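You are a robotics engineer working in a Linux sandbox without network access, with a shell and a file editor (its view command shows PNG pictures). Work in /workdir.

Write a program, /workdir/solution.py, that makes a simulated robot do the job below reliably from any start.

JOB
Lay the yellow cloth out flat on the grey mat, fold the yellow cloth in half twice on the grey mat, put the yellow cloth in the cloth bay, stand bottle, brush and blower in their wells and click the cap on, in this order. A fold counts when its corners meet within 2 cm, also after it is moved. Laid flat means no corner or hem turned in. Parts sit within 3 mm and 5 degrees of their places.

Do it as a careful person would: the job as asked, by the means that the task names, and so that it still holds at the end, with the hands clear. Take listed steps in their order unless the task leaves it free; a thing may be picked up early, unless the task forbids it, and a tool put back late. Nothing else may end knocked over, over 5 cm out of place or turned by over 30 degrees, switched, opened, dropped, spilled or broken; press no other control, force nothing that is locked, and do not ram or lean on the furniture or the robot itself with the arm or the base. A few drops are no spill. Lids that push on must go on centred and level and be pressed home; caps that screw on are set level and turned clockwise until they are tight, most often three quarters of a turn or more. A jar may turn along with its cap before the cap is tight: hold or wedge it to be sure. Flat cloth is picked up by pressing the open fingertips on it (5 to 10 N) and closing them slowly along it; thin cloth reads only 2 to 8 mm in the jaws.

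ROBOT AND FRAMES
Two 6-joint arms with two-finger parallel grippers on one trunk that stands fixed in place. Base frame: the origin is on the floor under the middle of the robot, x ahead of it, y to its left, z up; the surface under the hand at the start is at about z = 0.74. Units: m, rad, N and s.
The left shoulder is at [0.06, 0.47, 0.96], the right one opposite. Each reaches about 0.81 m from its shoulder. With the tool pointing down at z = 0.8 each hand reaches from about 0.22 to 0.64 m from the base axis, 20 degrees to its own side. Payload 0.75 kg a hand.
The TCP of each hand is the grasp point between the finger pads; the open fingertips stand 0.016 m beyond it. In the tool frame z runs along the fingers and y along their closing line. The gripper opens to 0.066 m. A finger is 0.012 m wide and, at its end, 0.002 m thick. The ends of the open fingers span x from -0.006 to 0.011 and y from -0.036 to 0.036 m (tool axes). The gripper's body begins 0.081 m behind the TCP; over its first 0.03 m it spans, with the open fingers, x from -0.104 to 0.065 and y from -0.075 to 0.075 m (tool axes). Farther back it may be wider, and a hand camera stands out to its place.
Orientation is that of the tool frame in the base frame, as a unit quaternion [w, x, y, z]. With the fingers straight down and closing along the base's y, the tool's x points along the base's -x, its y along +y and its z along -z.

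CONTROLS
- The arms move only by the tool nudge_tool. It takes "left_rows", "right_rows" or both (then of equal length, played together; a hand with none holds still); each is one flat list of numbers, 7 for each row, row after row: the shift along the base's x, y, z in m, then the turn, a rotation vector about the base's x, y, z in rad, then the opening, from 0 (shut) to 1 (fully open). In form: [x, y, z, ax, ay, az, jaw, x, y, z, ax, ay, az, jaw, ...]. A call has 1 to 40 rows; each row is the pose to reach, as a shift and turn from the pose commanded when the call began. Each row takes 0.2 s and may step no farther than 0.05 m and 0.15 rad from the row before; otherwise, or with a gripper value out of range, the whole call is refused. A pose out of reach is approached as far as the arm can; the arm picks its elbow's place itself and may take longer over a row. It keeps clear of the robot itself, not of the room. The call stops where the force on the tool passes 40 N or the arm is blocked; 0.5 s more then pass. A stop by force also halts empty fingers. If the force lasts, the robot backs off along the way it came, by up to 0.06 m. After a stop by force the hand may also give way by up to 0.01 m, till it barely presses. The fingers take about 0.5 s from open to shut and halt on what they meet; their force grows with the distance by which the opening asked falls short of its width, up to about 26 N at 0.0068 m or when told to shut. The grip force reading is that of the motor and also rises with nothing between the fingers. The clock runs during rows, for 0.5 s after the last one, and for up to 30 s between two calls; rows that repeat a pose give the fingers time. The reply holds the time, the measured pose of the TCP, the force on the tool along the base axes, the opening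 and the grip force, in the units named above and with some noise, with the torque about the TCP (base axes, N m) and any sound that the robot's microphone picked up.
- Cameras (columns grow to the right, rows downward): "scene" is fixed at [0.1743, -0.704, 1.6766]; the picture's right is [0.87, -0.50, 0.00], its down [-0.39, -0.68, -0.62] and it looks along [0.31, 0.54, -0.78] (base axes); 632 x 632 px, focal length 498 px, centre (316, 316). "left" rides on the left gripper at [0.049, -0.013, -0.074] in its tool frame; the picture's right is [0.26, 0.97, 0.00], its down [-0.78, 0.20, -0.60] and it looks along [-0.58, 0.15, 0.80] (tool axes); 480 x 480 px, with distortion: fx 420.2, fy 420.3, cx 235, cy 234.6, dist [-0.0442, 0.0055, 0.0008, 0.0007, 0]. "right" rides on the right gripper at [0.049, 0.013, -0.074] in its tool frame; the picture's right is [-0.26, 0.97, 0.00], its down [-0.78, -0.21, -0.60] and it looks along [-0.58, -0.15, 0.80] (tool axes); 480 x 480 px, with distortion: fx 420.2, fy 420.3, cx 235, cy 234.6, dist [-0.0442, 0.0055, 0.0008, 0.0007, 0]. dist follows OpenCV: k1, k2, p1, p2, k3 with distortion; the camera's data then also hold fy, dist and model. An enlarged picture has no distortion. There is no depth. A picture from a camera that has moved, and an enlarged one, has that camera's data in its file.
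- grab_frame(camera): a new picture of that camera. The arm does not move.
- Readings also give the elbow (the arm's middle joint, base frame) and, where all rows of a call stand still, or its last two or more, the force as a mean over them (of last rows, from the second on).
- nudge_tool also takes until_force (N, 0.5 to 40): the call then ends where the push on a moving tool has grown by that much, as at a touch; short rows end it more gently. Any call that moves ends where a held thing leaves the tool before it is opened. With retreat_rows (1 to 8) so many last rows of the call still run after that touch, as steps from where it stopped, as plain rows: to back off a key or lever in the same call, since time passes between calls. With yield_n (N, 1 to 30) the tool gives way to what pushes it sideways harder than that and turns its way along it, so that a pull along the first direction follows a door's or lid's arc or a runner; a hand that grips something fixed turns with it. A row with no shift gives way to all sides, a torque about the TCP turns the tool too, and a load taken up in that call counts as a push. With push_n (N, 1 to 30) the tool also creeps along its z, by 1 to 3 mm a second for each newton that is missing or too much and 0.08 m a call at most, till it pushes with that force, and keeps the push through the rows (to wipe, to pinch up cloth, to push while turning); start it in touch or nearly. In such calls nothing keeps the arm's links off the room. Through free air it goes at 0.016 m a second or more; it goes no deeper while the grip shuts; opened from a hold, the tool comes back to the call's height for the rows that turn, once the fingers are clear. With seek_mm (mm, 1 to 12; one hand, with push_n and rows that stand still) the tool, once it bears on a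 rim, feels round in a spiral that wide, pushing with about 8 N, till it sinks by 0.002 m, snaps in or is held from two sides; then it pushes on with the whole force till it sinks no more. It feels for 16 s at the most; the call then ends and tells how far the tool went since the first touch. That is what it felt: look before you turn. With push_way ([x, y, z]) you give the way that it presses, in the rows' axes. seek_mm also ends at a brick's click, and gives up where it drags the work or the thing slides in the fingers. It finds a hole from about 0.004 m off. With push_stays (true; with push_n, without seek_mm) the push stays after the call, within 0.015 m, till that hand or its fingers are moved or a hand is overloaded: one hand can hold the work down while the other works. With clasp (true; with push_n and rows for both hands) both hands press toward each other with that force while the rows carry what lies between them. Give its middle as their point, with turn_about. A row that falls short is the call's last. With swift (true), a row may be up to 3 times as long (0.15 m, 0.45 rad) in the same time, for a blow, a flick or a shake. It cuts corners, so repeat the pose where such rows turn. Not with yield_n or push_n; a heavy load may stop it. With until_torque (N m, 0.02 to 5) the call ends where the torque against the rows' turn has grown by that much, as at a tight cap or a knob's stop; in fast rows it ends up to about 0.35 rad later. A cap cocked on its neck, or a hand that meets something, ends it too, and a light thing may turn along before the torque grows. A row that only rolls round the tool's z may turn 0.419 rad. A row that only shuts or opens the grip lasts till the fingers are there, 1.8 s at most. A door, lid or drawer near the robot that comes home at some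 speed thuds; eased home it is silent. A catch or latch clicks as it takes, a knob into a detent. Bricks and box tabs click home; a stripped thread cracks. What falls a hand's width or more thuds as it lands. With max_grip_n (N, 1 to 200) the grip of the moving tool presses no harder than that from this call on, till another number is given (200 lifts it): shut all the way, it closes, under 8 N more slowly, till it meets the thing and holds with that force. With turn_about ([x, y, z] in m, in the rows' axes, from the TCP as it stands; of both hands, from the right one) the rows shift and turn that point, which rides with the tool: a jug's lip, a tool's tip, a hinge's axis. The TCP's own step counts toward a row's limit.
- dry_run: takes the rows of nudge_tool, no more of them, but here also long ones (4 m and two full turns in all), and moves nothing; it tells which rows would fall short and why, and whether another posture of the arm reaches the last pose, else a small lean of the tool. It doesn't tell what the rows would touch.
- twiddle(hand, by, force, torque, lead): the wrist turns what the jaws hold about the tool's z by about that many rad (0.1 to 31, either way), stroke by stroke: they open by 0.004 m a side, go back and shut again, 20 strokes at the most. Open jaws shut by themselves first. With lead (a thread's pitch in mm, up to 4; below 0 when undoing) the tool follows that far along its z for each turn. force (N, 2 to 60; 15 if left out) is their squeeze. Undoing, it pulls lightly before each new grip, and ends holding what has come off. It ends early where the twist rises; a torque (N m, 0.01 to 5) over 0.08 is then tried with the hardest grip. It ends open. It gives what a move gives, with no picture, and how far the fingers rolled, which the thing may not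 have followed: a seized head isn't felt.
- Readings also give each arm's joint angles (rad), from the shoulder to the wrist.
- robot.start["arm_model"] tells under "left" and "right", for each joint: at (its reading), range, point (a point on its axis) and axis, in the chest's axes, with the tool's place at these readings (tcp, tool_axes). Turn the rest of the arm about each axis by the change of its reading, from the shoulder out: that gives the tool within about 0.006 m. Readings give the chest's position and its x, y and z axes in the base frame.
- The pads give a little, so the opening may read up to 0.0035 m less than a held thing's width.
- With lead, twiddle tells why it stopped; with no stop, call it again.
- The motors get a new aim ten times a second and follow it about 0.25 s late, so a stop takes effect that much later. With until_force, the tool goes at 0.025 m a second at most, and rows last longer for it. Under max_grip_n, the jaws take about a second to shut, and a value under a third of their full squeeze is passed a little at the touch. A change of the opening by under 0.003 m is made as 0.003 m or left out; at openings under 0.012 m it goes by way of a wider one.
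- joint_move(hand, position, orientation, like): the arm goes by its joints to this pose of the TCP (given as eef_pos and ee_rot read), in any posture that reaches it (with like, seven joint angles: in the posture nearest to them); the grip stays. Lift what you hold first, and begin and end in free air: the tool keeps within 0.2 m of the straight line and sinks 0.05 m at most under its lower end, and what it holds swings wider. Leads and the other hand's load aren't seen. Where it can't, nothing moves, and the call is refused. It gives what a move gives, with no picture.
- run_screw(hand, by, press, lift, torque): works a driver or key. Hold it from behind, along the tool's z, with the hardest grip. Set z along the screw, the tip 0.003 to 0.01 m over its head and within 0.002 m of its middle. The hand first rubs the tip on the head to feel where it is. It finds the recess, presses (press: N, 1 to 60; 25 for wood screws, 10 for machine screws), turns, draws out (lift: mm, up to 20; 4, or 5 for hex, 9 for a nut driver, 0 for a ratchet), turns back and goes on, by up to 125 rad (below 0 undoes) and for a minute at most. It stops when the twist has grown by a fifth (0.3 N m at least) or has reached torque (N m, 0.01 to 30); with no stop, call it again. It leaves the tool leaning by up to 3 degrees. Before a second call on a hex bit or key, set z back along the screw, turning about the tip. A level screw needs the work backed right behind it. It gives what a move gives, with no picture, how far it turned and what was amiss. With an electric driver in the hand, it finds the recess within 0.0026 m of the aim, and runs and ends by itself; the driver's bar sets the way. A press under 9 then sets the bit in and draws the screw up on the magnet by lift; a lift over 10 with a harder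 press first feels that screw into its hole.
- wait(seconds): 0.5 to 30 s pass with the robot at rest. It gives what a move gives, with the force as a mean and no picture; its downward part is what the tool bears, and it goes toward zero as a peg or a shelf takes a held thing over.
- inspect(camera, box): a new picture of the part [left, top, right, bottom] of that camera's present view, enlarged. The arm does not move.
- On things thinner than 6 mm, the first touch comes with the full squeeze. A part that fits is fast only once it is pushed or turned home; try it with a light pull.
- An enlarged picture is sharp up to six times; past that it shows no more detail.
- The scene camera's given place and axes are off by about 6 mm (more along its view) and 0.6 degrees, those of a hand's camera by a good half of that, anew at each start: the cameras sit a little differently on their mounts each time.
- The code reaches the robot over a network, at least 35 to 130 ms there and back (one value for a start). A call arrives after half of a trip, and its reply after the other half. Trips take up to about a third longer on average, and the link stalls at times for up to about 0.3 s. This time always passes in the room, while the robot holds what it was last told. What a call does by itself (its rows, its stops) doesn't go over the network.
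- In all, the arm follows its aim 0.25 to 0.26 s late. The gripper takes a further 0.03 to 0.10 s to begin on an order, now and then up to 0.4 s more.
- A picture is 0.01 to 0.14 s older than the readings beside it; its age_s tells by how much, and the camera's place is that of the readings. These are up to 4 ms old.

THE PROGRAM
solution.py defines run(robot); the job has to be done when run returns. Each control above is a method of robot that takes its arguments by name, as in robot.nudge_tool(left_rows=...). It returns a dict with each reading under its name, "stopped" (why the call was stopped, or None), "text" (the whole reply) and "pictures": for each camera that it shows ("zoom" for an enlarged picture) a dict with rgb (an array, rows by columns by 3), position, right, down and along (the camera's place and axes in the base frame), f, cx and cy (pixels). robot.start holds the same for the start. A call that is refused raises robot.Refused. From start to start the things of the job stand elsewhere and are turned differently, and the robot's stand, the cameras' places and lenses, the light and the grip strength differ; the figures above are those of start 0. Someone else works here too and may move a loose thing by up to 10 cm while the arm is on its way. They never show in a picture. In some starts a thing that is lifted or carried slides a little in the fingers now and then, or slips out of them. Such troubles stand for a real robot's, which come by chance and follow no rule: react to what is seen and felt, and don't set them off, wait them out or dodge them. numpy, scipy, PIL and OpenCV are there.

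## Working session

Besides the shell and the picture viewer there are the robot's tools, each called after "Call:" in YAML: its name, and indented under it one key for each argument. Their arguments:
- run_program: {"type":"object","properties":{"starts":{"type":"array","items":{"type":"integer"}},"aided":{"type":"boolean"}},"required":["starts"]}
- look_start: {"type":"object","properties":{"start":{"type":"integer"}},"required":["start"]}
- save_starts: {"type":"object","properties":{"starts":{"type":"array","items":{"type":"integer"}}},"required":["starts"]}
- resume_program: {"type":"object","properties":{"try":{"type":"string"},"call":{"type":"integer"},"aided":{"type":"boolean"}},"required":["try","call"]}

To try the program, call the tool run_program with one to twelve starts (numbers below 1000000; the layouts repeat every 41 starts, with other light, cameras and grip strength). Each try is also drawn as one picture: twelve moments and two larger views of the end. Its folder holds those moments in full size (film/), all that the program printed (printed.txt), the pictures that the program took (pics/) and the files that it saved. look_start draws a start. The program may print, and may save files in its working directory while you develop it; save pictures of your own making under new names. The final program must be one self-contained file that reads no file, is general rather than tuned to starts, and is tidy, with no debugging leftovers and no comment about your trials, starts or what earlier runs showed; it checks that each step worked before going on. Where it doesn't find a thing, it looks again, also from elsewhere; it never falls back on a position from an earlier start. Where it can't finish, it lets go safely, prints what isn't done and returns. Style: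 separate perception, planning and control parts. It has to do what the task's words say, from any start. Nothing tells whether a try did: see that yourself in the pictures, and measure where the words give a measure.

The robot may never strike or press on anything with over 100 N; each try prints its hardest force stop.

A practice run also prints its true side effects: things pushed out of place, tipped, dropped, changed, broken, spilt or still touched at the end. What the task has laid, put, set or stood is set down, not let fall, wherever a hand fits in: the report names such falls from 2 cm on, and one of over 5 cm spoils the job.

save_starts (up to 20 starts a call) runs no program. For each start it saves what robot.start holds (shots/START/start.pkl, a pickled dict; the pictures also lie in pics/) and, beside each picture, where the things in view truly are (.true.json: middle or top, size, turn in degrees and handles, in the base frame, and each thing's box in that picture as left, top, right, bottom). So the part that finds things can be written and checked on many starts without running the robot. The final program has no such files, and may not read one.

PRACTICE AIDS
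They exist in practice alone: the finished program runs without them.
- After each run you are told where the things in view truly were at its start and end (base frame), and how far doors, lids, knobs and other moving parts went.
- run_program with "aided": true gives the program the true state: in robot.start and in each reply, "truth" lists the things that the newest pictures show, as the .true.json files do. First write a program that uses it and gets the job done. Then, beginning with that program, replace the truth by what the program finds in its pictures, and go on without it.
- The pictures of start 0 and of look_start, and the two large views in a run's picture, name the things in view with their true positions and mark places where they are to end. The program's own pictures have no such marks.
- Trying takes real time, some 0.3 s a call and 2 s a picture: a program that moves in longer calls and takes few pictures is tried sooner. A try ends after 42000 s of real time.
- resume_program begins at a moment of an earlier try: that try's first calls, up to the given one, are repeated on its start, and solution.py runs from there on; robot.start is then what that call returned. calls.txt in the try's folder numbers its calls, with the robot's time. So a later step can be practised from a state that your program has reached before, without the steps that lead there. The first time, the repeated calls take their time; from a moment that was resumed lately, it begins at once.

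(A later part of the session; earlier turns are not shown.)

```bash
cd /workdir; for s in 19 20 24 26 29 30 31 32 34; do echo "== $s"; grep -E "\] (late|far end|down|left out|pulled|out |clamped|STOP|pinched \{'l': .*'r')" runs/051_start$s/log.txt | awk -F'] ' '{print}' | tail -9 | grep -v pinched | cut -c1-190; done
```

```text
== 19
[203 365] clamped: near-seen [[6, -7, 15], [6, -5, 19]] moved [[7, 2, 14], [5, 0, 16]] near-tip [[-19, 13, 6], [-19, 15, 10]] 0.0026
[216 386] late far [[4, 5, 4], [-4, -5, 4]] near [[-43, -16, 96], [-44, -5, 92]] near-tip [[6, -1, 23], [4, 10, 19]] [0.0026, 0.0022]
[216 386] far end moved [-3, -2, 0] seen -6
[222 392] down far [[2, 5, 1], [-2, -5, 3]] near [[-4, -9, 30], [-13, -2, 27]] near-tip [[16, 9, 17], [7, 16, 14]] [0.0026, 0.0022]
[228 398] left out far [[1, 5, 1], [-1, -5, 3]] near [[0, 2, 17], [-4, 3, 14]] near-tip [[57, -11, -35], [53, -10, -38]] [0.0659, 0.0022]
[229 398] pulled far [[1, 5, 1], [-1, -5, 3]] near [[0, 2, 17], [-4, 3, 14]] near-tip [[57, -11, -35], [53, -10, -38]] [0.0659, 0.0022]
[230 401] STOP stopped in row 6 (left hand): the force on the tool passed its limit at 40 N (the readings are from after the stop); the commanded pose is now the measured one
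[236 407] out far [[0, 5, 1], [0, -5, 3]] near [[-2, 3, 15], [-4, 4, 11]] near-tip [[54, -2, -45], [52, -1, -49]] [0.0, 0.0163]
== 20
[238 417] clamped: near-seen [[6, -10, 15], [8, -5, 23]] moved [[7, -7, 14], [8, -3, 19]] near-tip [[-18, 14, 5], [-16, 20, 13]] 0.0028
[251 438] late far [[2, 4, 7], [-2, -4, 13]] near [[-50, -24, 99], [-56, -11, 100]] near-tip [[5, 2, 23], [-1, 15, 24]] [0.0025, 0.0018]
[251 438] far end moved [1, 1, 0] seen -4
[257 443] down far [[1, 3, 6], [-1, -3, 10]] near [[-10, -21, 32], [-18, -11, 34]] near-tip [[12, 9, 19], [4, 19, 21]] [0.0025, 0.0018]
[263 450] left out far [[1, 3, 5], [-1, -3, 5]] near [[-3, -2, 16], [-5, 2, 12]] near-tip [[42, -1, -35], [40, 3, -39]] [0.066, 0.0018]
[265 451] pulled far [[0, 3, 7], [0, -3, 6]] near [[0, -6, 17], [-1, -2, 12]] near-tip [[45, -6, -34], [44, -2, -39]] [0.066, 0.0018]
[272 459] out far [[0, 3, 4], [0, -3, 4]] near [[2, -5, 12], [0, -2, 9]] near-tip [[43, 2, -35], [41, 5, -38]] [0.0, 0.0166]
[294 492] clamped square 0.0039 moved [[-3, -4, 1], [-3, -4, 1], [-3, -6, 0], [-3, -7, 0]]
== 24
[184 318] clamped: near-seen [[5, 0, 14], [17, -16, 13]] moved [[9, -2, 13], [19, -2, 6]] near-tip [[-22, 19, 3], [-9, 3, 2]] 0.0028
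[192 330] STOP stopped in row 4 (right hand): the force on the tool passed its limit at 40 N (the readings are from after the stop); the commanded pose is now the measured one
[198 340] late far [[0, 7, 1], [0, -7, 11]] near [[-59, -5, 87], [-46, -3, 76]] near-tip [[-10, 0, 17], [3, 1, 6]] [0.0028, 0.002]
[198 340] far end moved [-3, -13, 0] seen -10
[203 343] down far [[1, 7, 1], [-1, -7, 10]] near [[-11, -7, 36], [-19, -4, 17]] near-tip [[13, -1, 23], [5, 3, 4]] [0.0028, 0.002]
[209 349] left out far [[0, 6, 1], [0, -6, 10]] near [[8, 5, 15], [-8, 1, 9]] near-tip [[68, -18, -38], [52, -23, -44]] [0.0656, 0.0018]
[210 349] pulled far [[0, 6, 1], [0, -6, 10]] near [[8, 5, 15], [-8, 1, 9]] near-tip [[68, -18, -38], [52, -23, -44]] [0.0656, 0.0018]
[217 358] out far [[0, 6, 1], [0, -6, 10]] near [[8, 6, 13], [-7, 1, 8]] near-tip [[63, -10, -33], [48, -15, -38]] [0.0, 0.0168]
== 26
[269 432] clamped: near-seen [[7, -5, 5], [-1, -10, 13]] moved [[9, 5, 4], [3, -2, 8]] near-tip [[-18, 14, -6], [-26, 9, 2]] 0.0027
[283 452] late far [[-2, 0, 8], [2, 0, 10]] near [[-51, -23, 93], [-35, -24, 96]] near-tip [[-2, 4, 19], [14, 3, 22]] [0.0026, 0.0021]
[283 452] far end moved [-3, 3, 0] seen -6
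[289 457] down far [[-1, 0, 7], [1, 0, 9]] near [[-10, -29, 34], [1, -16, 27]] near-tip [[8, 0, 19], [19, 12, 12]] [0.0026, 0.0021]
[295 463] left out far [[0, 0, 4], [0, 0, 5]] near [[5, -20, 19], [10, -17, 5]] near-tip [[58, -17, -31], [63, -14, -45]] [0.066, 0.0021]
[297 464] pulled far [[-1, 0, 4], [1, 0, 5]] near [[7, -22, 18], [12, -20, 4]] near-tip [[62, -22, -33], [67, -20, -47]] [0.066, 0.0021]
[304 472] out far [[-1, 0, 4], [1, 0, 5]] near [[8, -21, 18], [13, -19, 4]] near-tip [[58, -15, -27], [63, -13, -41]] [0.0, 0.0163]
== 29
[220 377] clamped: near-seen [[10, -6, 15], [7, -3, 22]] moved [[10, 1, 13], [8, 1, 19]] near-tip [[-14, 13, 6], [-17, 16, 13]] 0.0026
[227 388] STOP stopped in row 2 (right hand): the force on the tool passed its limit at 40 N (the readings are from after the stop); the commanded pose is now the measured one
[233 397] late far [[0, 2, 2], [0, -2, 3]] near [[-46, -11, 94], [-51, -4, 94]] near-tip [[5, 4, 19], [0, 12, 19]] [0.0026, 0.002]
[233 397] far end moved [-3, -4, 0] seen -4
[239 402] down far [[-1, 2, 1], [1, -2, 2]] near [[-9, -6, 26], [-18, 0, 28]] near-tip [[12, 11, 14], [3, 17, 16]] [0.0026, 0.002]
[245 407] left out far [[-2, 2, 1], [2, -2, 4]] near [[31, -39, 6], [32, -37, 2]] near-tip [[57, -19, -45], [58, -17, -49]] [0.066, 0.002]
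[247 409] pulled far [[-1, 2, 1], [1, -2, 4]] near [[32, -44, 5], [33, -43, 2]] near-tip [[60, -26, -46], [61, -24, -49]] [0.066, 0.002]
[254 417] out far [[-1, 2, 1], [1, -2, 4]] near [[32, -44, 5], [33, -43, 1]] near-tip [[57, -20, -42], [58, -19, -46]] [0.0, 0.0172]
== 30
[276 468] clamped: near-seen [[5, 1, 12], [2, -3, 19]] moved [[8, 2, 11], [7, 1, 15]] near-tip [[-19, 16, 4], [-22, 12, 11]] 0.0024
[289 490] late far [[-1, 1, 8], [1, -1, 8]] near [[-41, -16, 97], [-42, -8, 94]] near-tip [[9, 3, 24], [8, 11, 21]] [0.0024, 0.0081]
[289 490] far end moved [-1, -1, 0] seen -5
[294 494] down far [[-1, 1, 10], [1, -1, 10]] near [[-4, -2, 30], [-10, 4, 28]] near-tip [[18, 12, 16], [11, 18, 14]] [0.0027, 0.0022]
[300 500] left out far [[-1, 1, 7], [1, -1, 7]] near [[20, -10, 6], [9, -15, 6]] near-tip [[56, -5, -46], [45, -9, -46]] [0.0653, 0.0019]
[302 502] pulled far [[-1, 1, 7], [1, -1, 7]] near [[21, -15, 5], [9, -19, 6]] near-tip [[64, -20, -48], [52, -24, -47]] [0.0653, 0.0019]
[309 510] out far [[-1, 1, 7], [1, -1, 7]] near [[21, -14, 6], [10, -18, 6]] near-tip [[60, -11, -40], [49, -15, -40]] [0.0, 0.0162]
== 31
[230 382] clamped: near-seen [[6, -7, 3], [4, -9, 16]] moved [[7, 2, 2], [5, -4, 12]] near-tip [[-17, 13, -7], [-19, 11, 6]] 0.0027
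[244 404] late far [[-1, 2, 9], [1, -2, 9]] near [[-54, -26, 95], [-49, -14, 93]] near-tip [[-1, -7, 20], [4, 5, 18]] [0.0024, 0.0076]
[244 404] far end moved [0, -1, 0] seen -6
[250 409] down far [[-1, 2, 8], [1, -2, 8]] near [[-6, -19, 32], [-12, -8, 28]] near-tip [[15, 1, 16], [9, 12, 12]] [0.0024, 0.0024]
[256 415] left out far [[-1, 1, 8], [1, -1, 8]] near [[10, -16, 7], [10, -21, 4]] near-tip [[49, -9, -45], [49, -14, -48]] [0.0659, 0.0024]
[258 416] pulled far [[-1, 2, 7], [1, -2, 8]] near [[14, -22, 6], [13, -27, 3]] near-tip [[57, -20, -47], [56, -25, -50]] [0.0659, 0.0024]
[265 425] out far [[-1, 1, 6], [1, -1, 7]] near [[14, -21, 7], [15, -28, 1]] near-tip [[55, -14, -37], [56, -21, -43]] [0.0, 0.0167]
== 32
[235 404] clamped: near-seen [[16, -8, 16], [12, 4, 22]] moved [[17, -3, 13], [12, -1, 19]] near-tip [[-8, 12, 8], [-12, 23, 14]] 0.0027
[247 423] late far [[9, 6, 8], [-9, -6, 7]] near [[-41, -4, 89], [-48, 6, 97]] near-tip [[0, 5, 15], [-6, 16, 23]] [0.0027, 0.0022]
[247 423] far end moved [-4, 0, 0] seen -6
[253 428] down far [[9, 6, 6], [-9, -6, 5]] near [[-7, -5, 27], [-14, 4, 37]] near-tip [[4, 9, 13], [-2, 18, 23]] [0.0029, 0.0022]
[259 434] left out far [[7, 8, 5], [-7, -8, 5]] near [[26, -13, 8], [31, -14, 6]] near-tip [[44, 3, -45], [49, 2, -47]] [0.066, 0.0022]
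[261 435] pulled far [[7, 8, 5], [-7, -8, 5]] near [[32, -20, 7], [37, -22, 6]] near-tip [[52, -5, -46], [57, -7, -47]] [0.066, 0.0022]
[268 443] out far [[7, 8, 5], [-7, -8, 5]] near [[32, -21, 7], [37, -22, 5]] near-tip [[48, 0, -38], [53, -1, -40]] [0.0, 0.0162]
== 34
[214 407] clamped: near-seen [[13, -13, 1], [1, -6, 22]] moved [[8, -1, -4], [3, -8, 11]] near-tip [[-11, 5, -6], [-23, 12, 15]] 0.002
[227 429] late far [[5, -3, 1], [-5, 3, 1]] near [[-51, -24, 84], [-37, -2, 99]] near-tip [[-2, -9, 8], [12, 12, 23]] [0.002, 0.002]
[227 429] far end moved [-4, 0, 0] seen -6
[233 434] down far [[5, -3, 2], [-5, 3, 1]] near [[-5, -24, 20], [-1, 6, 29]] near-tip [[10, -10, 4], [14, 20, 13]] [0.002, 0.002]
[239 440] left out far [[5, -5, 1], [-5, 5, 1]] near [[13, -33, 14], [28, -12, 6]] near-tip [[41, -29, -38], [57, -8, -46]] [0.0656, 0.002]
[241 442] pulled far [[5, -5, 1], [-5, 5, 1]] near [[12, -32, 14], [28, -12, 6]] near-tip [[45, -33, -37], [61, -14, -45]] [0.0656, 0.002]
[248 450] out far [[5, -5, 1], [-5, 5, 1]] near [[11, -33, 18], [29, -12, 5]] near-tip [[40, -26, -30], [58, -5, -43]] [0.0, 0.0167]
```

```bash
cd /workdir; for s in 19 26 29 30 31 32 34; do echo "== $s"; grep -E "slipped out left|\] down" runs/051_start$s/log.txt | cut -c1-190; done; sed -n 1,40p dev/seq.py; awk '$2>401 && $2<410' runs/051_start29/trace.txt | cut -c1-200
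```

```text
== 19
[222 392] down far [[2, 5, 1], [-2, -5, 3]] near [[-4, -9, 30], [-13, -2, 27]] near-tip [[16, 9, 17], [7, 16, 14]] [0.0026, 0.0022]
[225 395] slipped out left ([[586, -20, 743], [588, -10, 741], [586, -13, 757], [583, -12, 754]], 0.26)
== 26
[289 457] down far [[-1, 0, 7], [1, 0, 9]] near [[-10, -29, 34], [1, -16, 27]] near-tip [[8, 0, 19], [19, 12, 12]] [0.0026, 0.0021]
[292 460] slipped out left ([[580, 3, 745], [579, 3, 744], [582, -16, 759], [588, -14, 745]], 0.25)
== 29
[239 402] down far [[-1, 2, 1], [1, -2, 2]] near [[-9, -6, 26], [-18, 0, 28]] near-tip [[12, 11, 14], [3, 17, 16]] [0.0026, 0.002]
[242 405] slipped out left ([[562, 9, 742], [559, 13, 741], [590, -28, 745], [590, -27, 742]], 0.28)
== 30
[294 494] down far [[-1, 1, 10], [1, -1, 10]] near [[-4, -2, 30], [-10, 4, 28]] near-tip [[18, 12, 16], [11, 18, 14]] [0.0027, 0.0022]
[297 497] slipped out left ([[581, 4, 746], [579, 5, 746], [600, -4, 745], [589, -10, 745]], 0.26)
== 31
[250 409] down far [[-1, 2, 8], [1, -2, 8]] near [[-6, -19, 32], [-12, -8, 28]] near-tip [[15, 1, 16], [9, 12, 12]] [0.0024, 0.0024]
[253 412] slipped out left ([[582, 4, 746], [580, 7, 745], [591, -11, 747], [590, -16, 744]], 0.26)
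== 32
[253 428] down far [[9, 6, 6], [-9, -6, 5]] near [[-7, -5, 27], [-14, 4, 37]] near-tip [[4, 9, 13], [-2, 18, 23]] [0.0029, 0.0022]
[256 431] slipped out left ([[588, -2, 751], [552, 3, 743], [565, 20, 743], [565, -18, 779]], 0.27)
== 34
[233 434] down far [[5, -3, 2], [-5, 3, 1]] near [[-5, -24, 20], [-1, 6, 29]] near-tip [[10, -10, 4], [14, 20, 13]] [0.002, 0.002]
[236 438] slipped out left ([[589, -6, 745], [555, 9, 741], [565, 0, 741], [574, -28, 754]], 0.27)
"""python seq.py out RUN from to cols size"""
import sys; sys.path.insert(0,'/workdir/dev')
from devrun import *
T=[]
for a in sys.argv[4:]:
    run,lo,hi=a.split(':')[:3]; cams=(a.split(':')+['lrs'])[3]; D=load_dev(run.replace('_','_start'))
    T+=[(e['v'].rgb,f"{run} {e['clock']:.0f} {e['v'].camera}") for e in D['L'] if float(lo)<=e['clock']<=float(hi) and e['v'].camera[0] in cams]
montage([t[0] for t in T],sys.argv[1],int(sys.argv[2]),int(sys.argv[3]),[t[1] for t in T]); print(len(T))
236 401.8 {'left_rows': 2, 'right_rows': 2} ('l', [545, -30, 754], [3, -8, -3], 0.0026) ('r', [548, -175, 773], [-3, 5, 0], 0.002) 
240 403.3 {'left_rows': 4} ('l', [549, -28, 757], [0, 1, -4], 0.0165) ('r', [551, -182, 773], [-1, 0, 2], 0.002) 
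241 404.8 {'left_rows': 4} ('l', [531, -4, 756], [8, -8, -10], 0.0165) ('r', [551, -182, 773], [0, 1, 2], 0.002) 
243 406.0 {'left_rows': 3} ('l', [531, -2, 778], [8, -7, -12], 0.0165) ('r', [551, -182, 773], [-1, 1, 2], 0.002) 
244 407.4 {'left_rows': 4} ('l', [520, -1, 793], [9, -8, -11], 0.066) ('r', [551, -182, 772], [0, 0, 2], 0.002) 
246 408.6 {'right_rows': 2} ('l', [520, -1, 793], [9, -8, -11], 0.066) ('r', [550, -188, 769], [11, 5, -7], 0.002) 
```

```bash
cd /workdir/dev; python seq.py /tmp/a.png 4 380 051_29:396:430
```

```text
14
```

View /tmp/a.png

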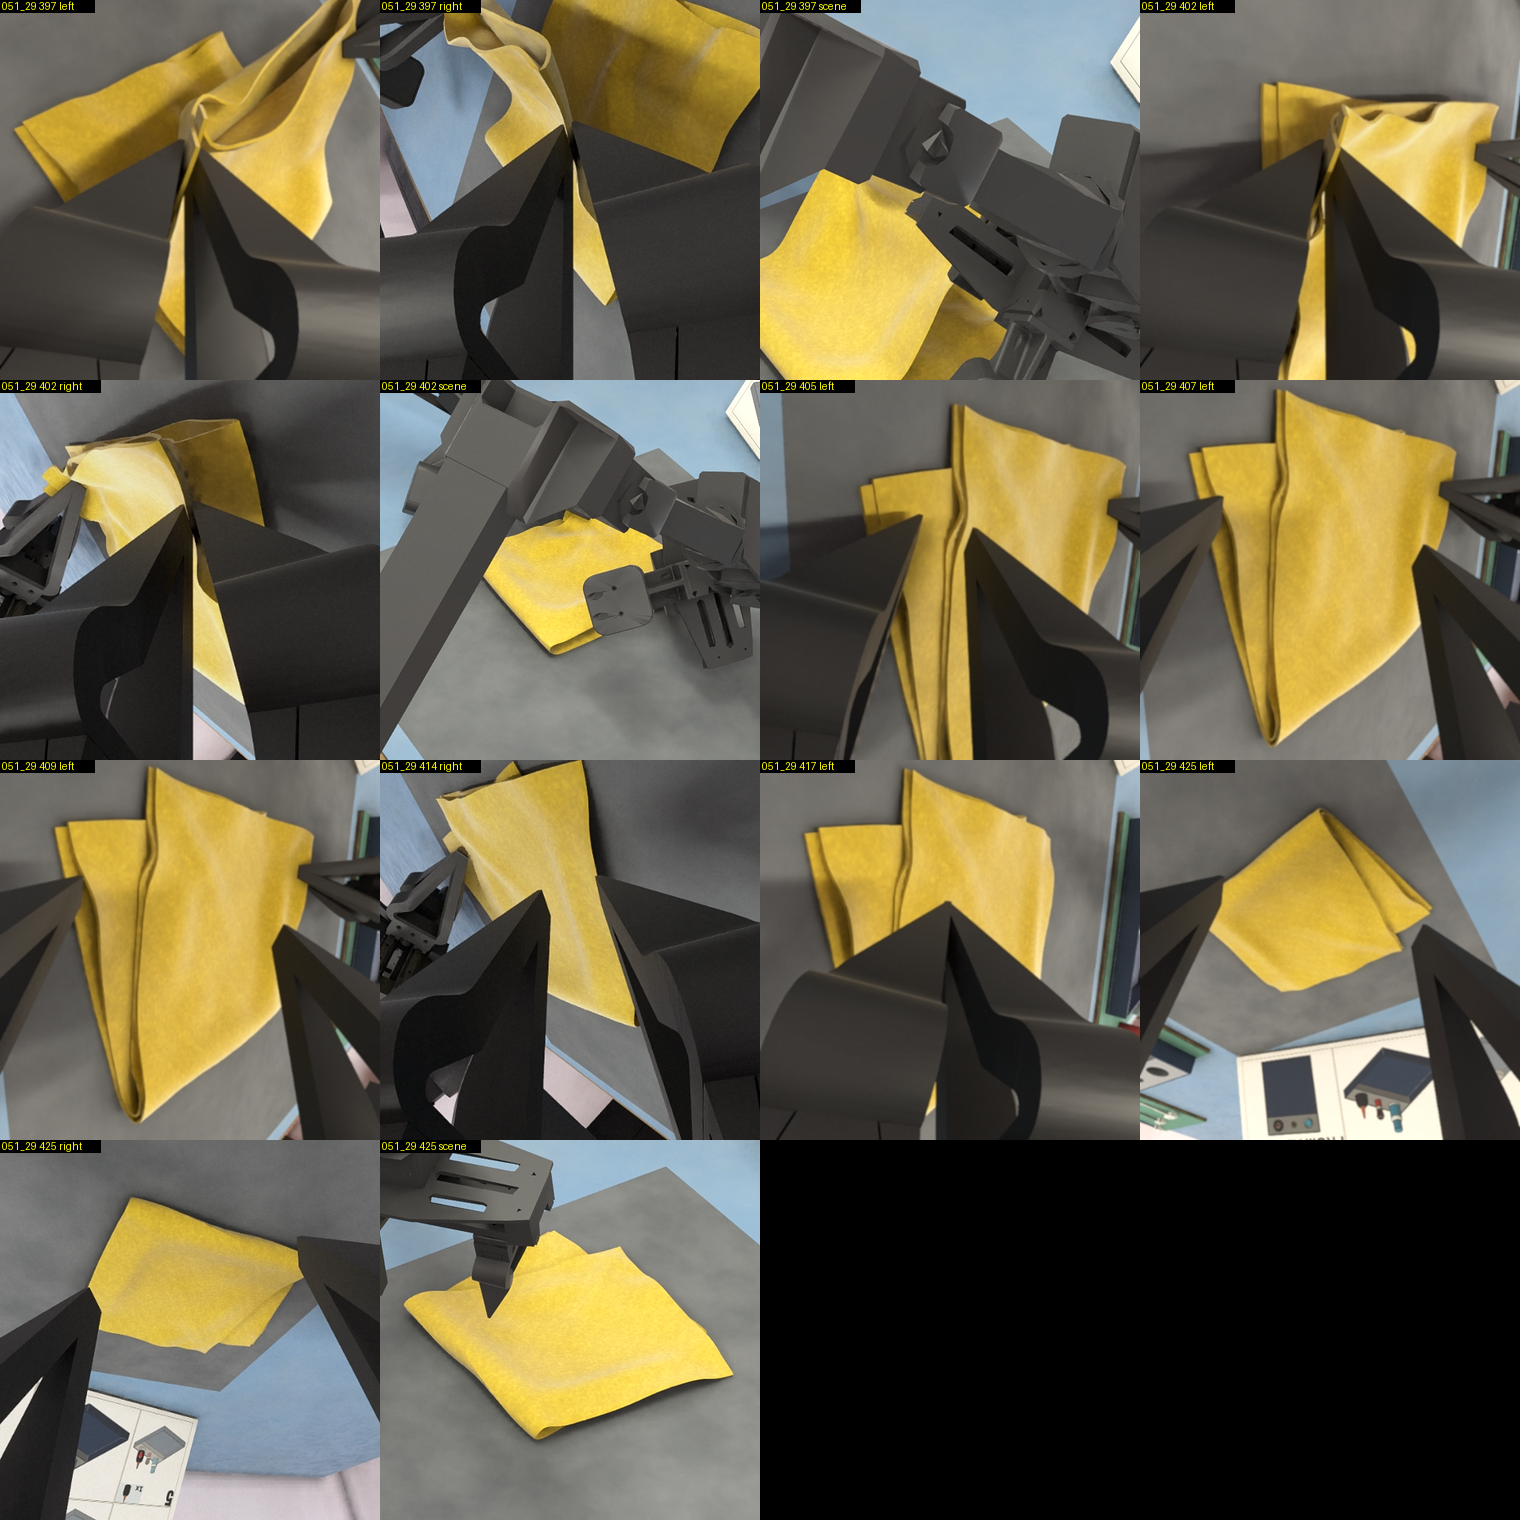

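```bash
cd /workdir; for s in 19 20 24 26 29 30 31 32 34; do n=$(grep -E "\] down" runs/051_start$s/log.txt | sed 's/\[\([0-9]*\) .*/\1/'); echo "== $s"; awk -v n=$n '$1>=n-4 && $1<=n+2' runs/051_start$s/trace.txt | cut -c1-200 | tail -3; done
```

```text
== 19
219 391.7 {'right_rows': 2} ('l', [553, -20, 757], [2, -3, 3], 0.0026) ('r', [568, -165, 781], [15, 5, -6], 0.0022) 
223 393.7 {'left_rows': 4} ('l', [552, -23, 760], [0, -1, -4], 0.0166) ('r', [568, -165, 781], [12, 4, -7], 0.0022) 
224 395.1 {'left_rows': 4} ('l', [537, 2, 762], [9, -9, -11], 0.0166) ('r', [568, -165, 782], [11, 3, -7], 0.0022) 
== 20
254 443.2 {'left_rows': 2, 'right_rows': 2} ('l', [544, -37, 758], [-1, 1, -3], 0.0025) ('r', [538, -162, 766], [-2, -1, -7], 0.0018) 
258 445.2 {'left_rows': 4} ('l', [544, -42, 763], [-1, 1, -4], 0.0163) ('r', [539, -161, 768], [1, 0, -6], 0.0018) 
259 446.9 {'left_rows': 5} ('l', [522, -14, 761], [7, -8, -11], 0.0163) ('r', [540, -161, 768], [2, 1, -6], 0.0018) 
== 24
200 343.3 {'right_rows': 2} ('l', [546, -26, 761], [-8, 6, 7], 0.0028) ('r', [534, -168, 759], [2, 1, 3], 0.002) 
204 344.9 {'left_rows': 4} ('l', [547, -27, 763], [0, 1, -4], 0.0164) ('r', [534, -168, 758], [0, 0, 3], 0.0018) 
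205 346.3 {'left_rows': 4} ('l', [532, -2, 765], [9, -9, -10], 0.0164) ('r', [533, -168, 758], [-2, 1, 2], 0.0018) 
== 26
286 457.2 {'left_rows': 2, 'right_rows': 2} ('l', [545, -29, 758], [-8, 6, 9], 0.0026) ('r', [532, -155, 757], [7, 4, -2], 0.0021) 
290 458.7 {'left_rows': 4} ('l', [543, -31, 760], [2, 0, 0], 0.0166) ('r', [531, -155, 756], [5, 2, -2], 0.0021) 
291 460.1 {'left_rows': 4} ('l', [528, -7, 764], [8, -8, -10], 0.0168) ('r', [531, -155, 756], [4, 1, -1], 0.0021) 
== 29
236 401.8 {'left_rows': 2, 'right_rows': 2} ('l', [545, -30, 754], [3, -8, -3], 0.0026) ('r', [548, -175, 773], [-3, 5, 0], 0.002) 
240 403.3 {'left_rows': 4} ('l', [549, -28, 757], [0, 1, -4], 0.0165) ('r', [551, -182, 773], [-1, 0, 2], 0.002) 
241 404.8 {'left_rows': 4} ('l', [531, -4, 756], [8, -8, -10], 0.0165) ('r', [551, -182, 773], [0, 1, 2], 0.002) 
== 30
291 493.7 {'left_rows': 2} ('l', [558, -15, 759], [2, -4, 4], 0.0027) ('r', [572, -160, 776], [-12, -3, 5], 0.0022) 
295 495.5 {'left_rows': 4} ('l', [559, -15, 762], [0, 1, -6], 0.0167) ('r', [573, -161, 776], [-10, -3, 4], 0.0019) 
296 497.2 {'left_rows': 4} ('l', [542, 12, 759], [9, -7, -10], 0.0167) ('r', [573, -162, 776], [-12, -2, 4], 0.0019) 
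== 31
247 408.7 {'left_rows': 2, 'right_rows': 2} ('l', [558, -23, 762], [-6, 3, 4], 0.0024) ('r', [558, -157, 774], [4, 2, 2], 0.0024) 
251 410.5 {'left_rows': 4} ('l', [557, -26, 765], [-2, 2, -2], 0.0162) ('r', [558, -158, 773], [3, 1, 3], 0.0024) 
252 412.1 {'left_rows': 4} ('l', [540, -2, 764], [8, -10, -10], 0.0162) ('r', [558, -158, 773], [3, 0, 2], 0.0024) 
== 32
250 427.8 {'left_rows': 2, 'right_rows': 2} ('l', [561, -23, 762], [3, -4, 2], 0.0029) ('r', [564, -150, 762], [-9, 0, 2], 0.0022) 
254 429.4 {'left_rows': 4} ('l', [561, -22, 763], [0, -1, 0], 0.0168) ('r', [567, -153, 762], [-7, -2, 3], 0.0022) 
255 430.8 {'left_rows': 4} ('l', [544, 0, 763], [7, -10, -5], 0.0167) ('r', [567, -153, 762], [-6, -2, 3], 0.0022) 
== 34
230 434.1 {'left_rows': 2, 'right_rows': 2} ('l', [536, -28, 756], [-9, 3, 8], 0.002) ('r', [542, -148, 763], [12, 7, -8], 0.002) 
234 436.1 {'left_rows': 4} ('l', [538, -28, 756], [-2, 3, -3], 0.016) ('r', [545, -153, 763], [11, 4, -7], 0.002) 
235 437.5 {'left_rows': 4} ('l', [522, -4, 756], [10, -10, -10], 0.016) ('r', [545, -153, 763], [10, 4, -6], 0.002) 
```

```bash
cd /workdir/dev; python seq.py /tmp/a.png 5 310 051_30:493:498:lr 051_30:509:511:l 051_31:408:413:lr 051_31:424:426:l 051_26:456:461:lr 051_26:471:473:l 051_19:391:396:lr 051_19:406:408:l 051_20:442:448:lr 051_20:458:460:l; python seq.py /tmp/b.png 5 310 051_32:427:435:lr 051_32:442:444:l 051_34:433:441:lr 051_34:449:451:l 051_24:342:350:lr 051_24:357:359:l
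```

```text
20
17
```

View /tmp/a.png

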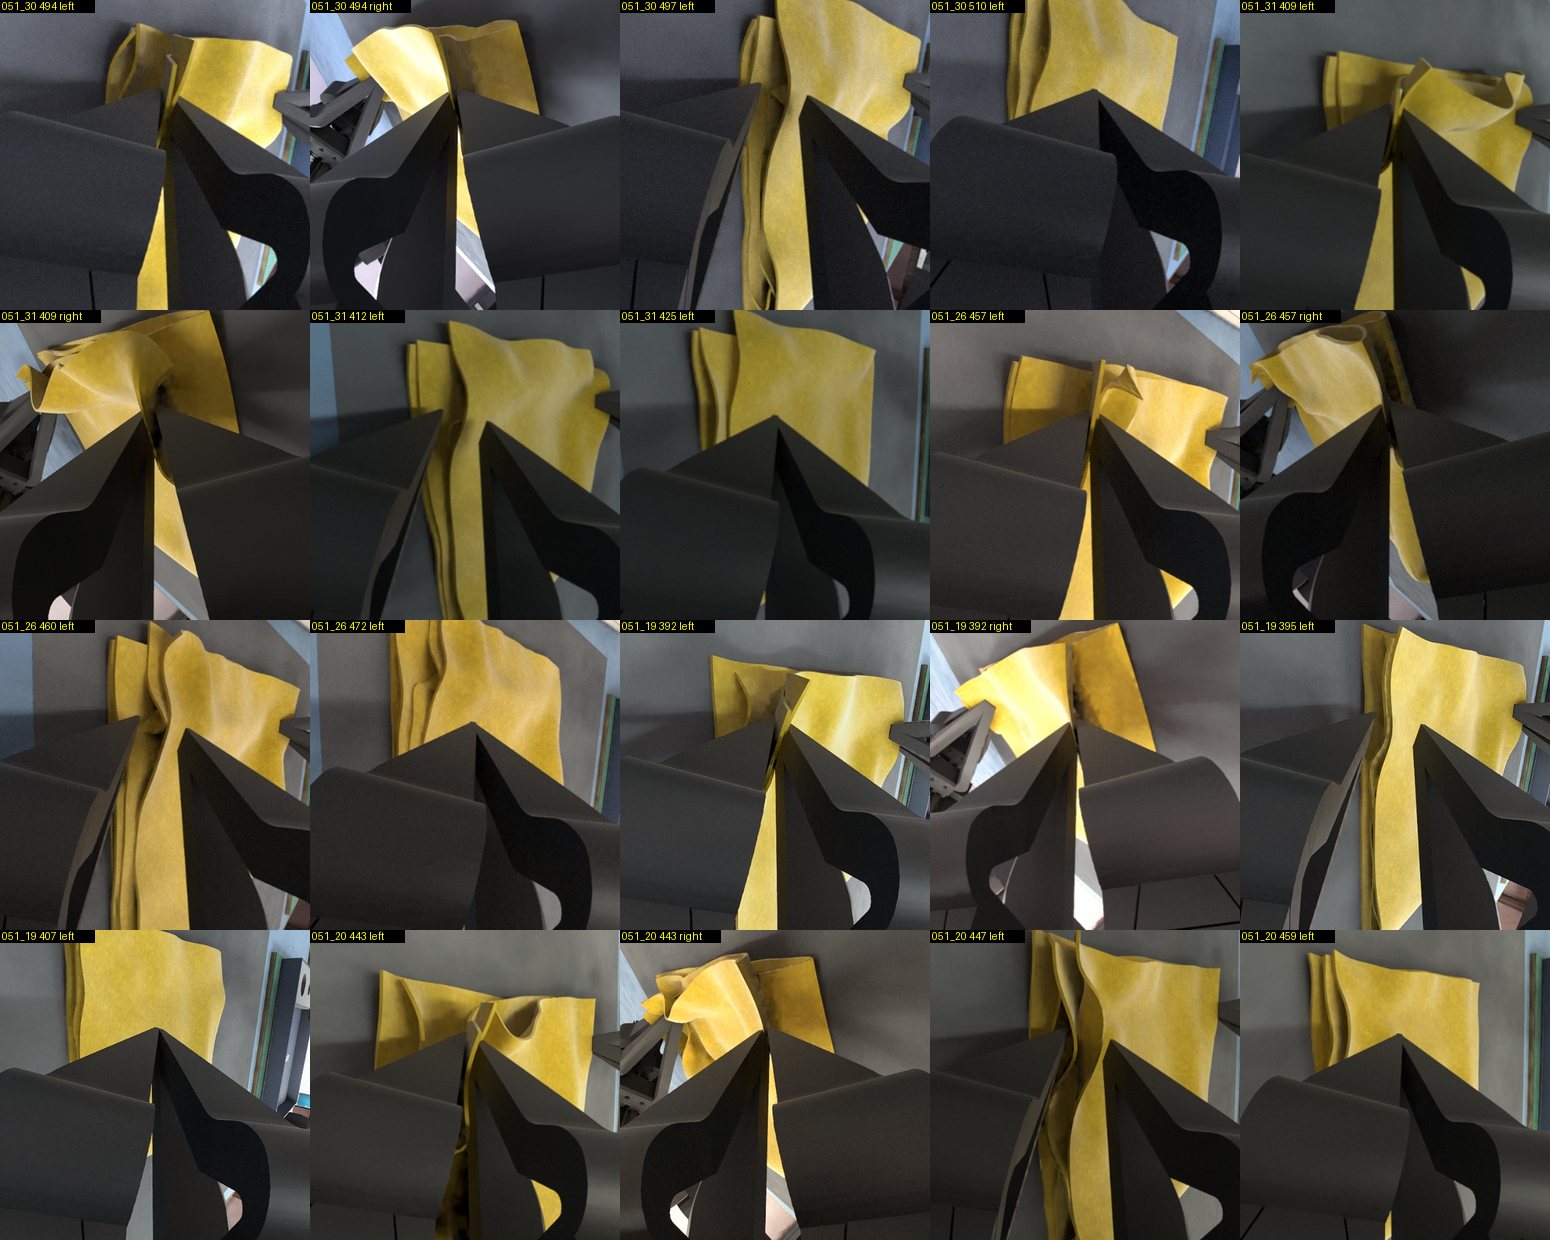

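View /tmp/b.png

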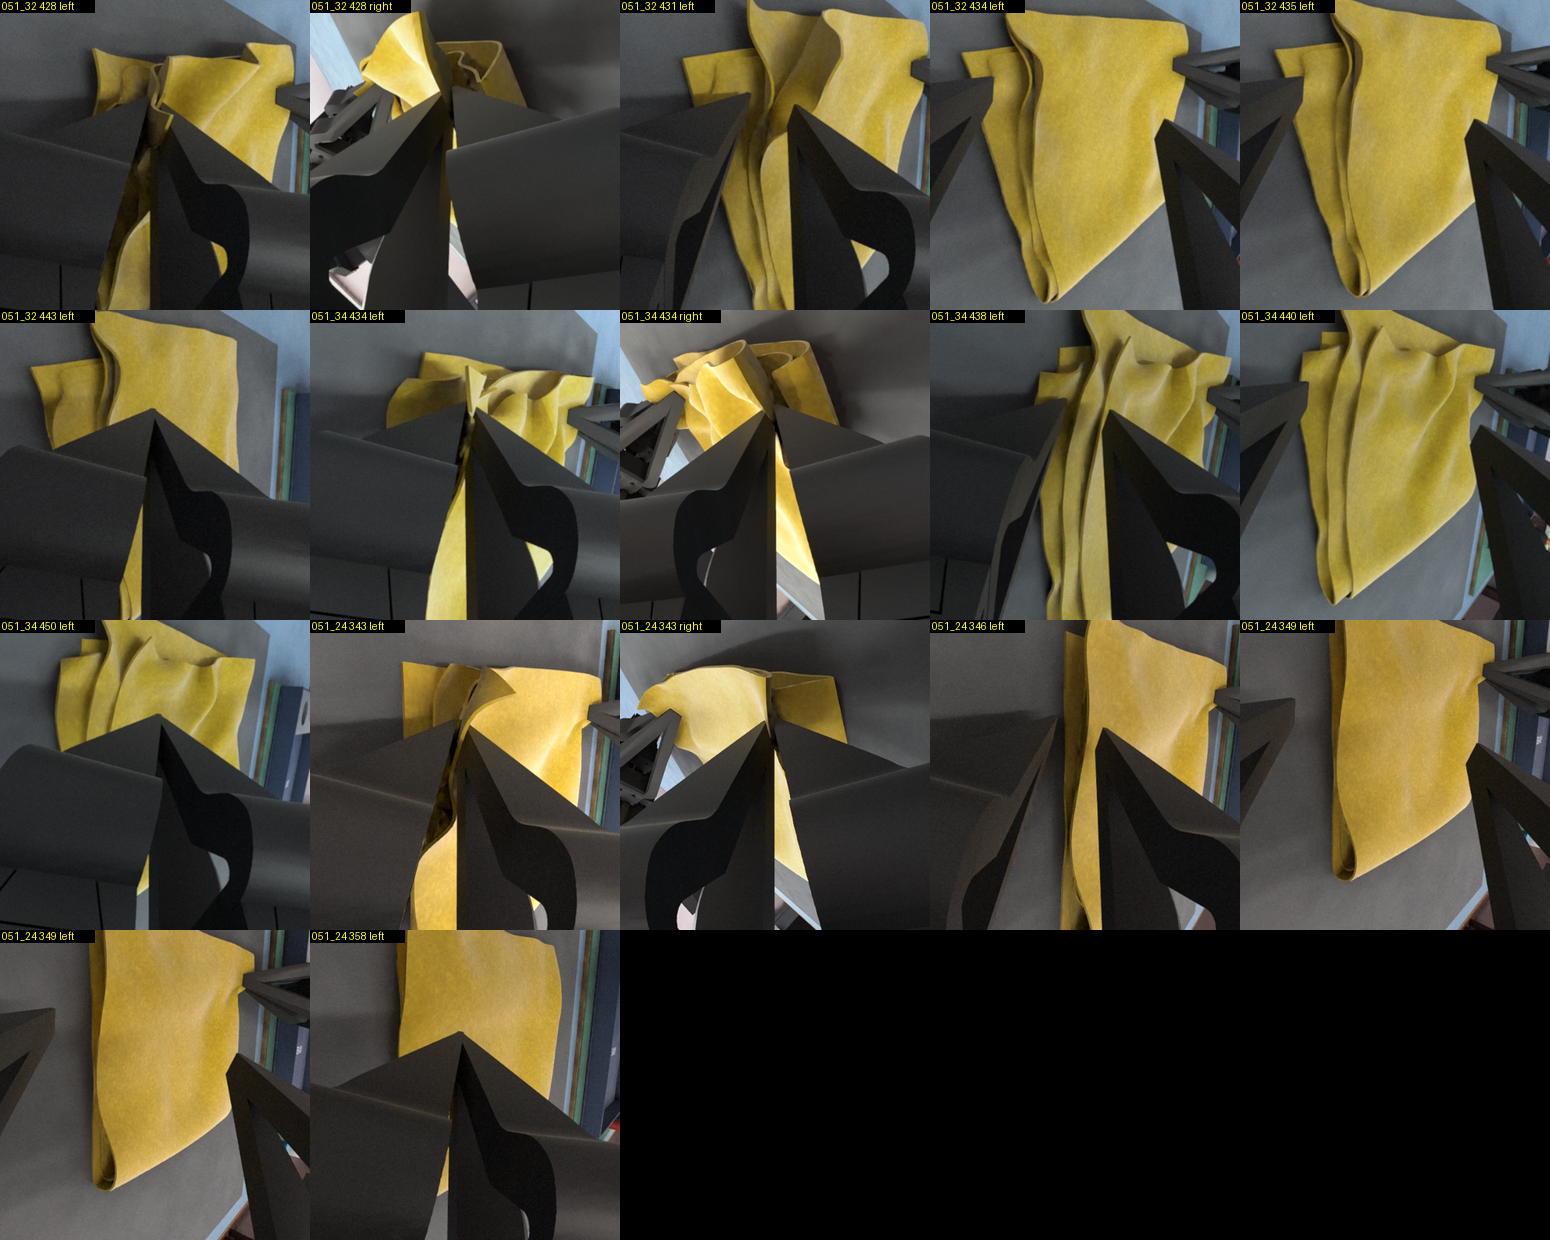

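```bash
cd /workdir; grep -n "def fold_second" -A48 src_049/n_cloth.py | tail -32; grep -n "def fold_second" -A45 src_048/n_cloth.py | tail -16; for r in runs/04[789]_* runs/050*; do grep -hE "\] (down|f2) " $r/log.txt | cut -c1-210 | sed "s/^/${r#runs\/} /"; done
```

```text
415-            raise Failed("the strip's far end is out of reach")
416-        self.v = dict(back=back, slack=slack, apart=-apart @ across)
417-        if back:
418-            rig.shift({hand: [-back * way] for hand in HANDS}, 0.05)
419-        rig.glide({hand: poses[:13] for hand, poses in flips.items()}, 0.1)
420-        moved = self.far_end_shift(strip, flips)
421-        rig.glide({hand: [pose.shifted(moved) for pose in poses[13:]] for hand, poses in flips.items()}, 0.06)
422-        rig.settle({hand: poses[-1].shifted(moved) for hand, poses in flips.items()}, 0.0015, 2)
423-        self.let_out(scoops)
424-        self.middle = strip.centre + CLOTH_SIDE / 4 * way
425-
426-    def far_end_shift(self, strip, flips):
427-        return LEVEL
428-
429-    def slip_out(self, hand, scoop):
430-        """Open a clamp a little, and draw it out sideways."""
431-        del self.held[hand]
432-        self.slide_jaws({hand: -scoop.inward}, 0.25, 3)
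433-        self.rig.shift({hand: [0.004 * UP - (scoop.depth + 0.016) * unit(at_height(self.rig.tool(hand).r[:, 2], 0))]}, 0.04)
434-
435-    def let_out(self, scoops):
436-        """Take the clamps out one by one, while the other hand keeps the cloth from following."""
437-        rig, left = self.rig, scoops["left"]
438-        place = rig.tip("left") + 0.016 * left.inward
439-        self.slip_out("left", left)
440-        rig.shift({"left": [0.022 * UP]}, 0.08, {"left": 0.0})
441-        rig.shift({"left": [at_height(place - back * left.way - rig.tip("left"), 0) for back in (0, 0.01, 0.02)]}, 0.08)
442-        rig.shift({"left": [(TABLE - rig.tip("left")[2]) * UP]}, 0.06)
443-        self.slip_out("right", scoops["right"])
444-        rig.shift({hand: [0.028 * UP] for hand in HANDS}, 0.06)
445-        rig.withdraw(HANDS, 0.03)
446-
428-        rig, left = self.rig, scoops["left"]
429-        place = rig.tip("left") + 0.016 * left.inward
430-        self.slip_out("left", left)
431-        rig.shift({"left": [0.022 * UP]}, 0.08, {"left": 0.0})
432-        rig.shift({"left": [at_height(place - back * left.way - rig.tip("left"), 0) for back in (0, 0.01, 0.02)]}, 0.08)
433-        rig.shift({"left": [(TABLE + 0.007 - rig.tip("left")[2]) * UP]}, 0.06)
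434-        rig.grip({"left": 0.0}, 3, push_n=4.0, push_way=[0, 0, -1])
435-        self.slip_out("right", scoops["right"])
436-        rig.shift({hand: [0.028 * UP] for hand in HANDS}, 0.06)
437-        rig.withdraw(HANDS, 0.03)
438-
439-    def pinch_edge(self, hand, edge, inward, jaw):
440-        """Press one fingertip on the cloth and keep it there, while the other pushes the edge against it."""
441-        rig = self.rig
442-        self.approach({hand: plan_edge_pinch(self.room, hand, edge, inward, jaw * JAW_SPAN)})
443-        close = Outline([rig.look(hand)], self.calibration, TABLE + 0.004)
047_start17 [225 390] down far [[3, -1, 1], [-15, 4, 19]] near [[-12, -1, 28], [-12, 8, 36]] [0.0027, 0.002]
047_start17 [233 403] f2 (0.0, 0.0, 0.02) max 27 near-far [-1, 12, 3] sheet [154, 182, 155, 151] 16 [6, 12, 2, 9] 233
047_start21 [316 534] down far [[-12, -2, 1], [1, 2, 17]] near [[-11, 9, 37], [-28, 12, 31]] [0.0024, 0.0019]
047_start21 [324 548] f2 (0.0, 0.0, 0.02) max 33 near-far [-8, 23, 10] sheet [162, 185, 159, 156] 16 [3, 21, 5, 1] 324
047_start23 [326 523] down far [[17, -1, 1], [-8, -7, 2]] near [[-6, 17, 20], [6, 36, 29]] [0.0029, 0.0026]
047_start23 [334 536] f2 (0.0, 0.0, 0.02) max 47 near-far [6, 29, 5] sheet [159, 192, 160, 160] 14 [3, 5, 17, 5] 334
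047_start25 [322 541] down far [[-12, 2, 9], [8, 5, 8]] near [[9, -6, 38], [1, 9, 32]] [0.0034, 0.0027]
047_start25 [330 554] f2 (0.0, 0.0, 0.02) max 36 near-far [20, 7, 12] sheet [165, 184, 170, 154] 19 [5, 21, 7, 3] 330
047_start27 [212 412] down far [[4, -8, 2], [-8, 10, 6]] near [[-14, -3, 17], [-5, 16, 28]] [0.0024, 0.0024]
047_start27 [220 426] f2 (0.0, 0.0, 0.02) max 36 near-far [-8, 19, 8] sheet [162, 175, 152, 155] 15 [4, 18, 1, 4] 220
047_start3 [163 293] down far [[-5, -4, 1], [-21, 10, 5]] near [[-25, -10, 22], [-27, 19, 28]] [0.0022, 0.002]
047_start3 [171 308] f2 (0.0, 0.0, 0.02) max 47 near-far [-14, 27, 3] sheet [161, 200, 156, 150] 20 [2, 13, 13, 8] 171
047_start39 [237 403] down far [[-7, -2, 4], [-16, 7, 14]] near [[-24, 11, 30], [-23, 17, 32]] [0.0029, 0.0023]
047_start39 [245 417] f2 (0.0, 0.0, 0.02) max 22 near-far [-3, 15, 1] sheet [165, 179, 154, 151] 16 [1, 13, 4, 4] 245
047_start9 [211 367] down far [[6, -8, 4], [-7, 2, 11]] near [[-21, -14, 19], [-6, 8, 31]] [0.0023, 0.0021]
047_start9 [219 381] f2 (0.0, 0.0, 0.02) max 24 near-far [-3, 9, 8] sheet [163, 185, 153, 150] 14 [0, 13, 6, 0] 219
048_start13 [223 388] down far [[-5, -3, 1], [-7, 6, 10]] near [[-81, -41, 4], [-27, 6, 35]] [0.0017, 0.0024]
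048_start13 [240 412] f2 (-0.004, -0.003, 0.014) max 91 near-far [-40, -14, 2] sheet [162, 180, 148, 161] 12 [1, 1, 1, 2] 240
048_start14 [303 491] down far [[-25, 9, 0], [8, -3, 2]] near [[-73, -26, 5], [-10, 33, 28]] [0.002, 0.0031]
048_start14 [320 513] f2 (-0.004, -0.003, 0.008) max 108 near-far [-21, 7, 2] sheet [160, 171, 159, 166] 12 [3, 16, 0, 7] 320
048_start16 [301 508] down far [[-5, -8, 1], [-3, 8, 5]] near [[-23, 15, 34], [-22, 2, 18]] [0.0029, 0.0023]
048_start16 [318 530] f2 (-0.004, -0.003, 0.014) max 29 near-far [-8, 16, 5] sheet [157, 176, 156, 158] 12 [2, 16, 4, 7] 318
049_start0 [308 541] down far [[-21, 6, 4], [-24, 5, 6]] near [[-22, -6, 36], [-48, -162, 14]] [0.002, 0.003]
049_start0 [324 563] f2 (-0.003, -0.003, 0.014) {'back': 0, 'slack': 40, 'apart': 123} max 175 near-far [2, -94, -1] sheet [176, 193, 133, 151] 36 [0, 4, 1, 3] 324
049_start10 [295 546] down far [[10, 11, 10], [-17, -2, 1]] near [[9, 3, 26], [-22, -7, 17]] [0.0027, 0.0023]
049_start10 [311 567] f2 (-0.003, -0.003, 0.014) {'back': 0, 'slack': 36, 'apart': 132} max 50 near-far [20, -14, 13] sheet [168, 163, 141, 150] 19 [3, 4, 1, 1] 311
049_start12 [257 490] down far [[-42, 8, 1], [-36, 5, 10]] near [[-130, -137, 6], [-46, -13, 28]] [0.0023, 0.0023]
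049_start12 [273 513] f2 (-0.003, -0.003, 0.014) {'back': 24, 'slack': 41, 'apart': 121} max 171 near-far [-33, -84, 8] sheet [163, 168, 161, 157] 19 [3, 4, 11, 5] 273
049_start13 [304 535] down far [[-10, 7, 7], [-5, 6, 7]] near [[-17, -12, 30], [-24, 12, 28]] [0.0027, 0.002]
049_start13 [320 557] f2 (-0.003, -0.003, 0.014) {'back': 0, 'slack': 36, 'apart': 125} max 26 near-far [8, -13, 11] sheet [163, 164, 160, 156] 10 [1, 4, 4, 4] 320
049_start2 [312 543] down far [[-34, -30, 1], [-34, 1, 8]] near [[-40, -21, 7], [-58, -3, 21]] [0.002, 0.0027]
049_start2 [328 565] f2 (-0.003, -0.003, 0.014) {'back': 36, 'slack': 19, 'apart': 123} max 41 near-far [-10, 10, 2] sheet [165, 174, 156, 170] 12 [1, 5, 6, 3] 328
049_start8 [319 555] down far [[-29, 18, 1], [-10, -1, 3]] near [[-33, 11, 27], [-4, -11, 24]] [0.0028, 0.0022]
049_start8 [335 576] f2 (-0.003, -0.003, 0.014) {'back': 0, 'slack': 37, 'apart': 116} max 49 near-far [15, -13, 10] sheet [161, 196, 167, 155] 15 [1, 16, 20, 5] 335
050_start3 [79 314] down far [[1, -8, 1], [-1, 8, 3]] near [[-10, 9, 28], [-18, 22, 29]] near-tip [[19, 11, 13], [11, 25, 14]] [0.0025, 0.0025]
050_start3 [95 336] f2 {'first': [1, 3, 0], 'second': [0, 0, 0], 'back': 0, 'tail': [-23, 19], 'apart': 103, 'goal': [1, 2, 0]} max 39 near-far [-8, 26, 5] sheet [165, 187, 156, 154] 13 [2, 18, 0, 8] 95
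```

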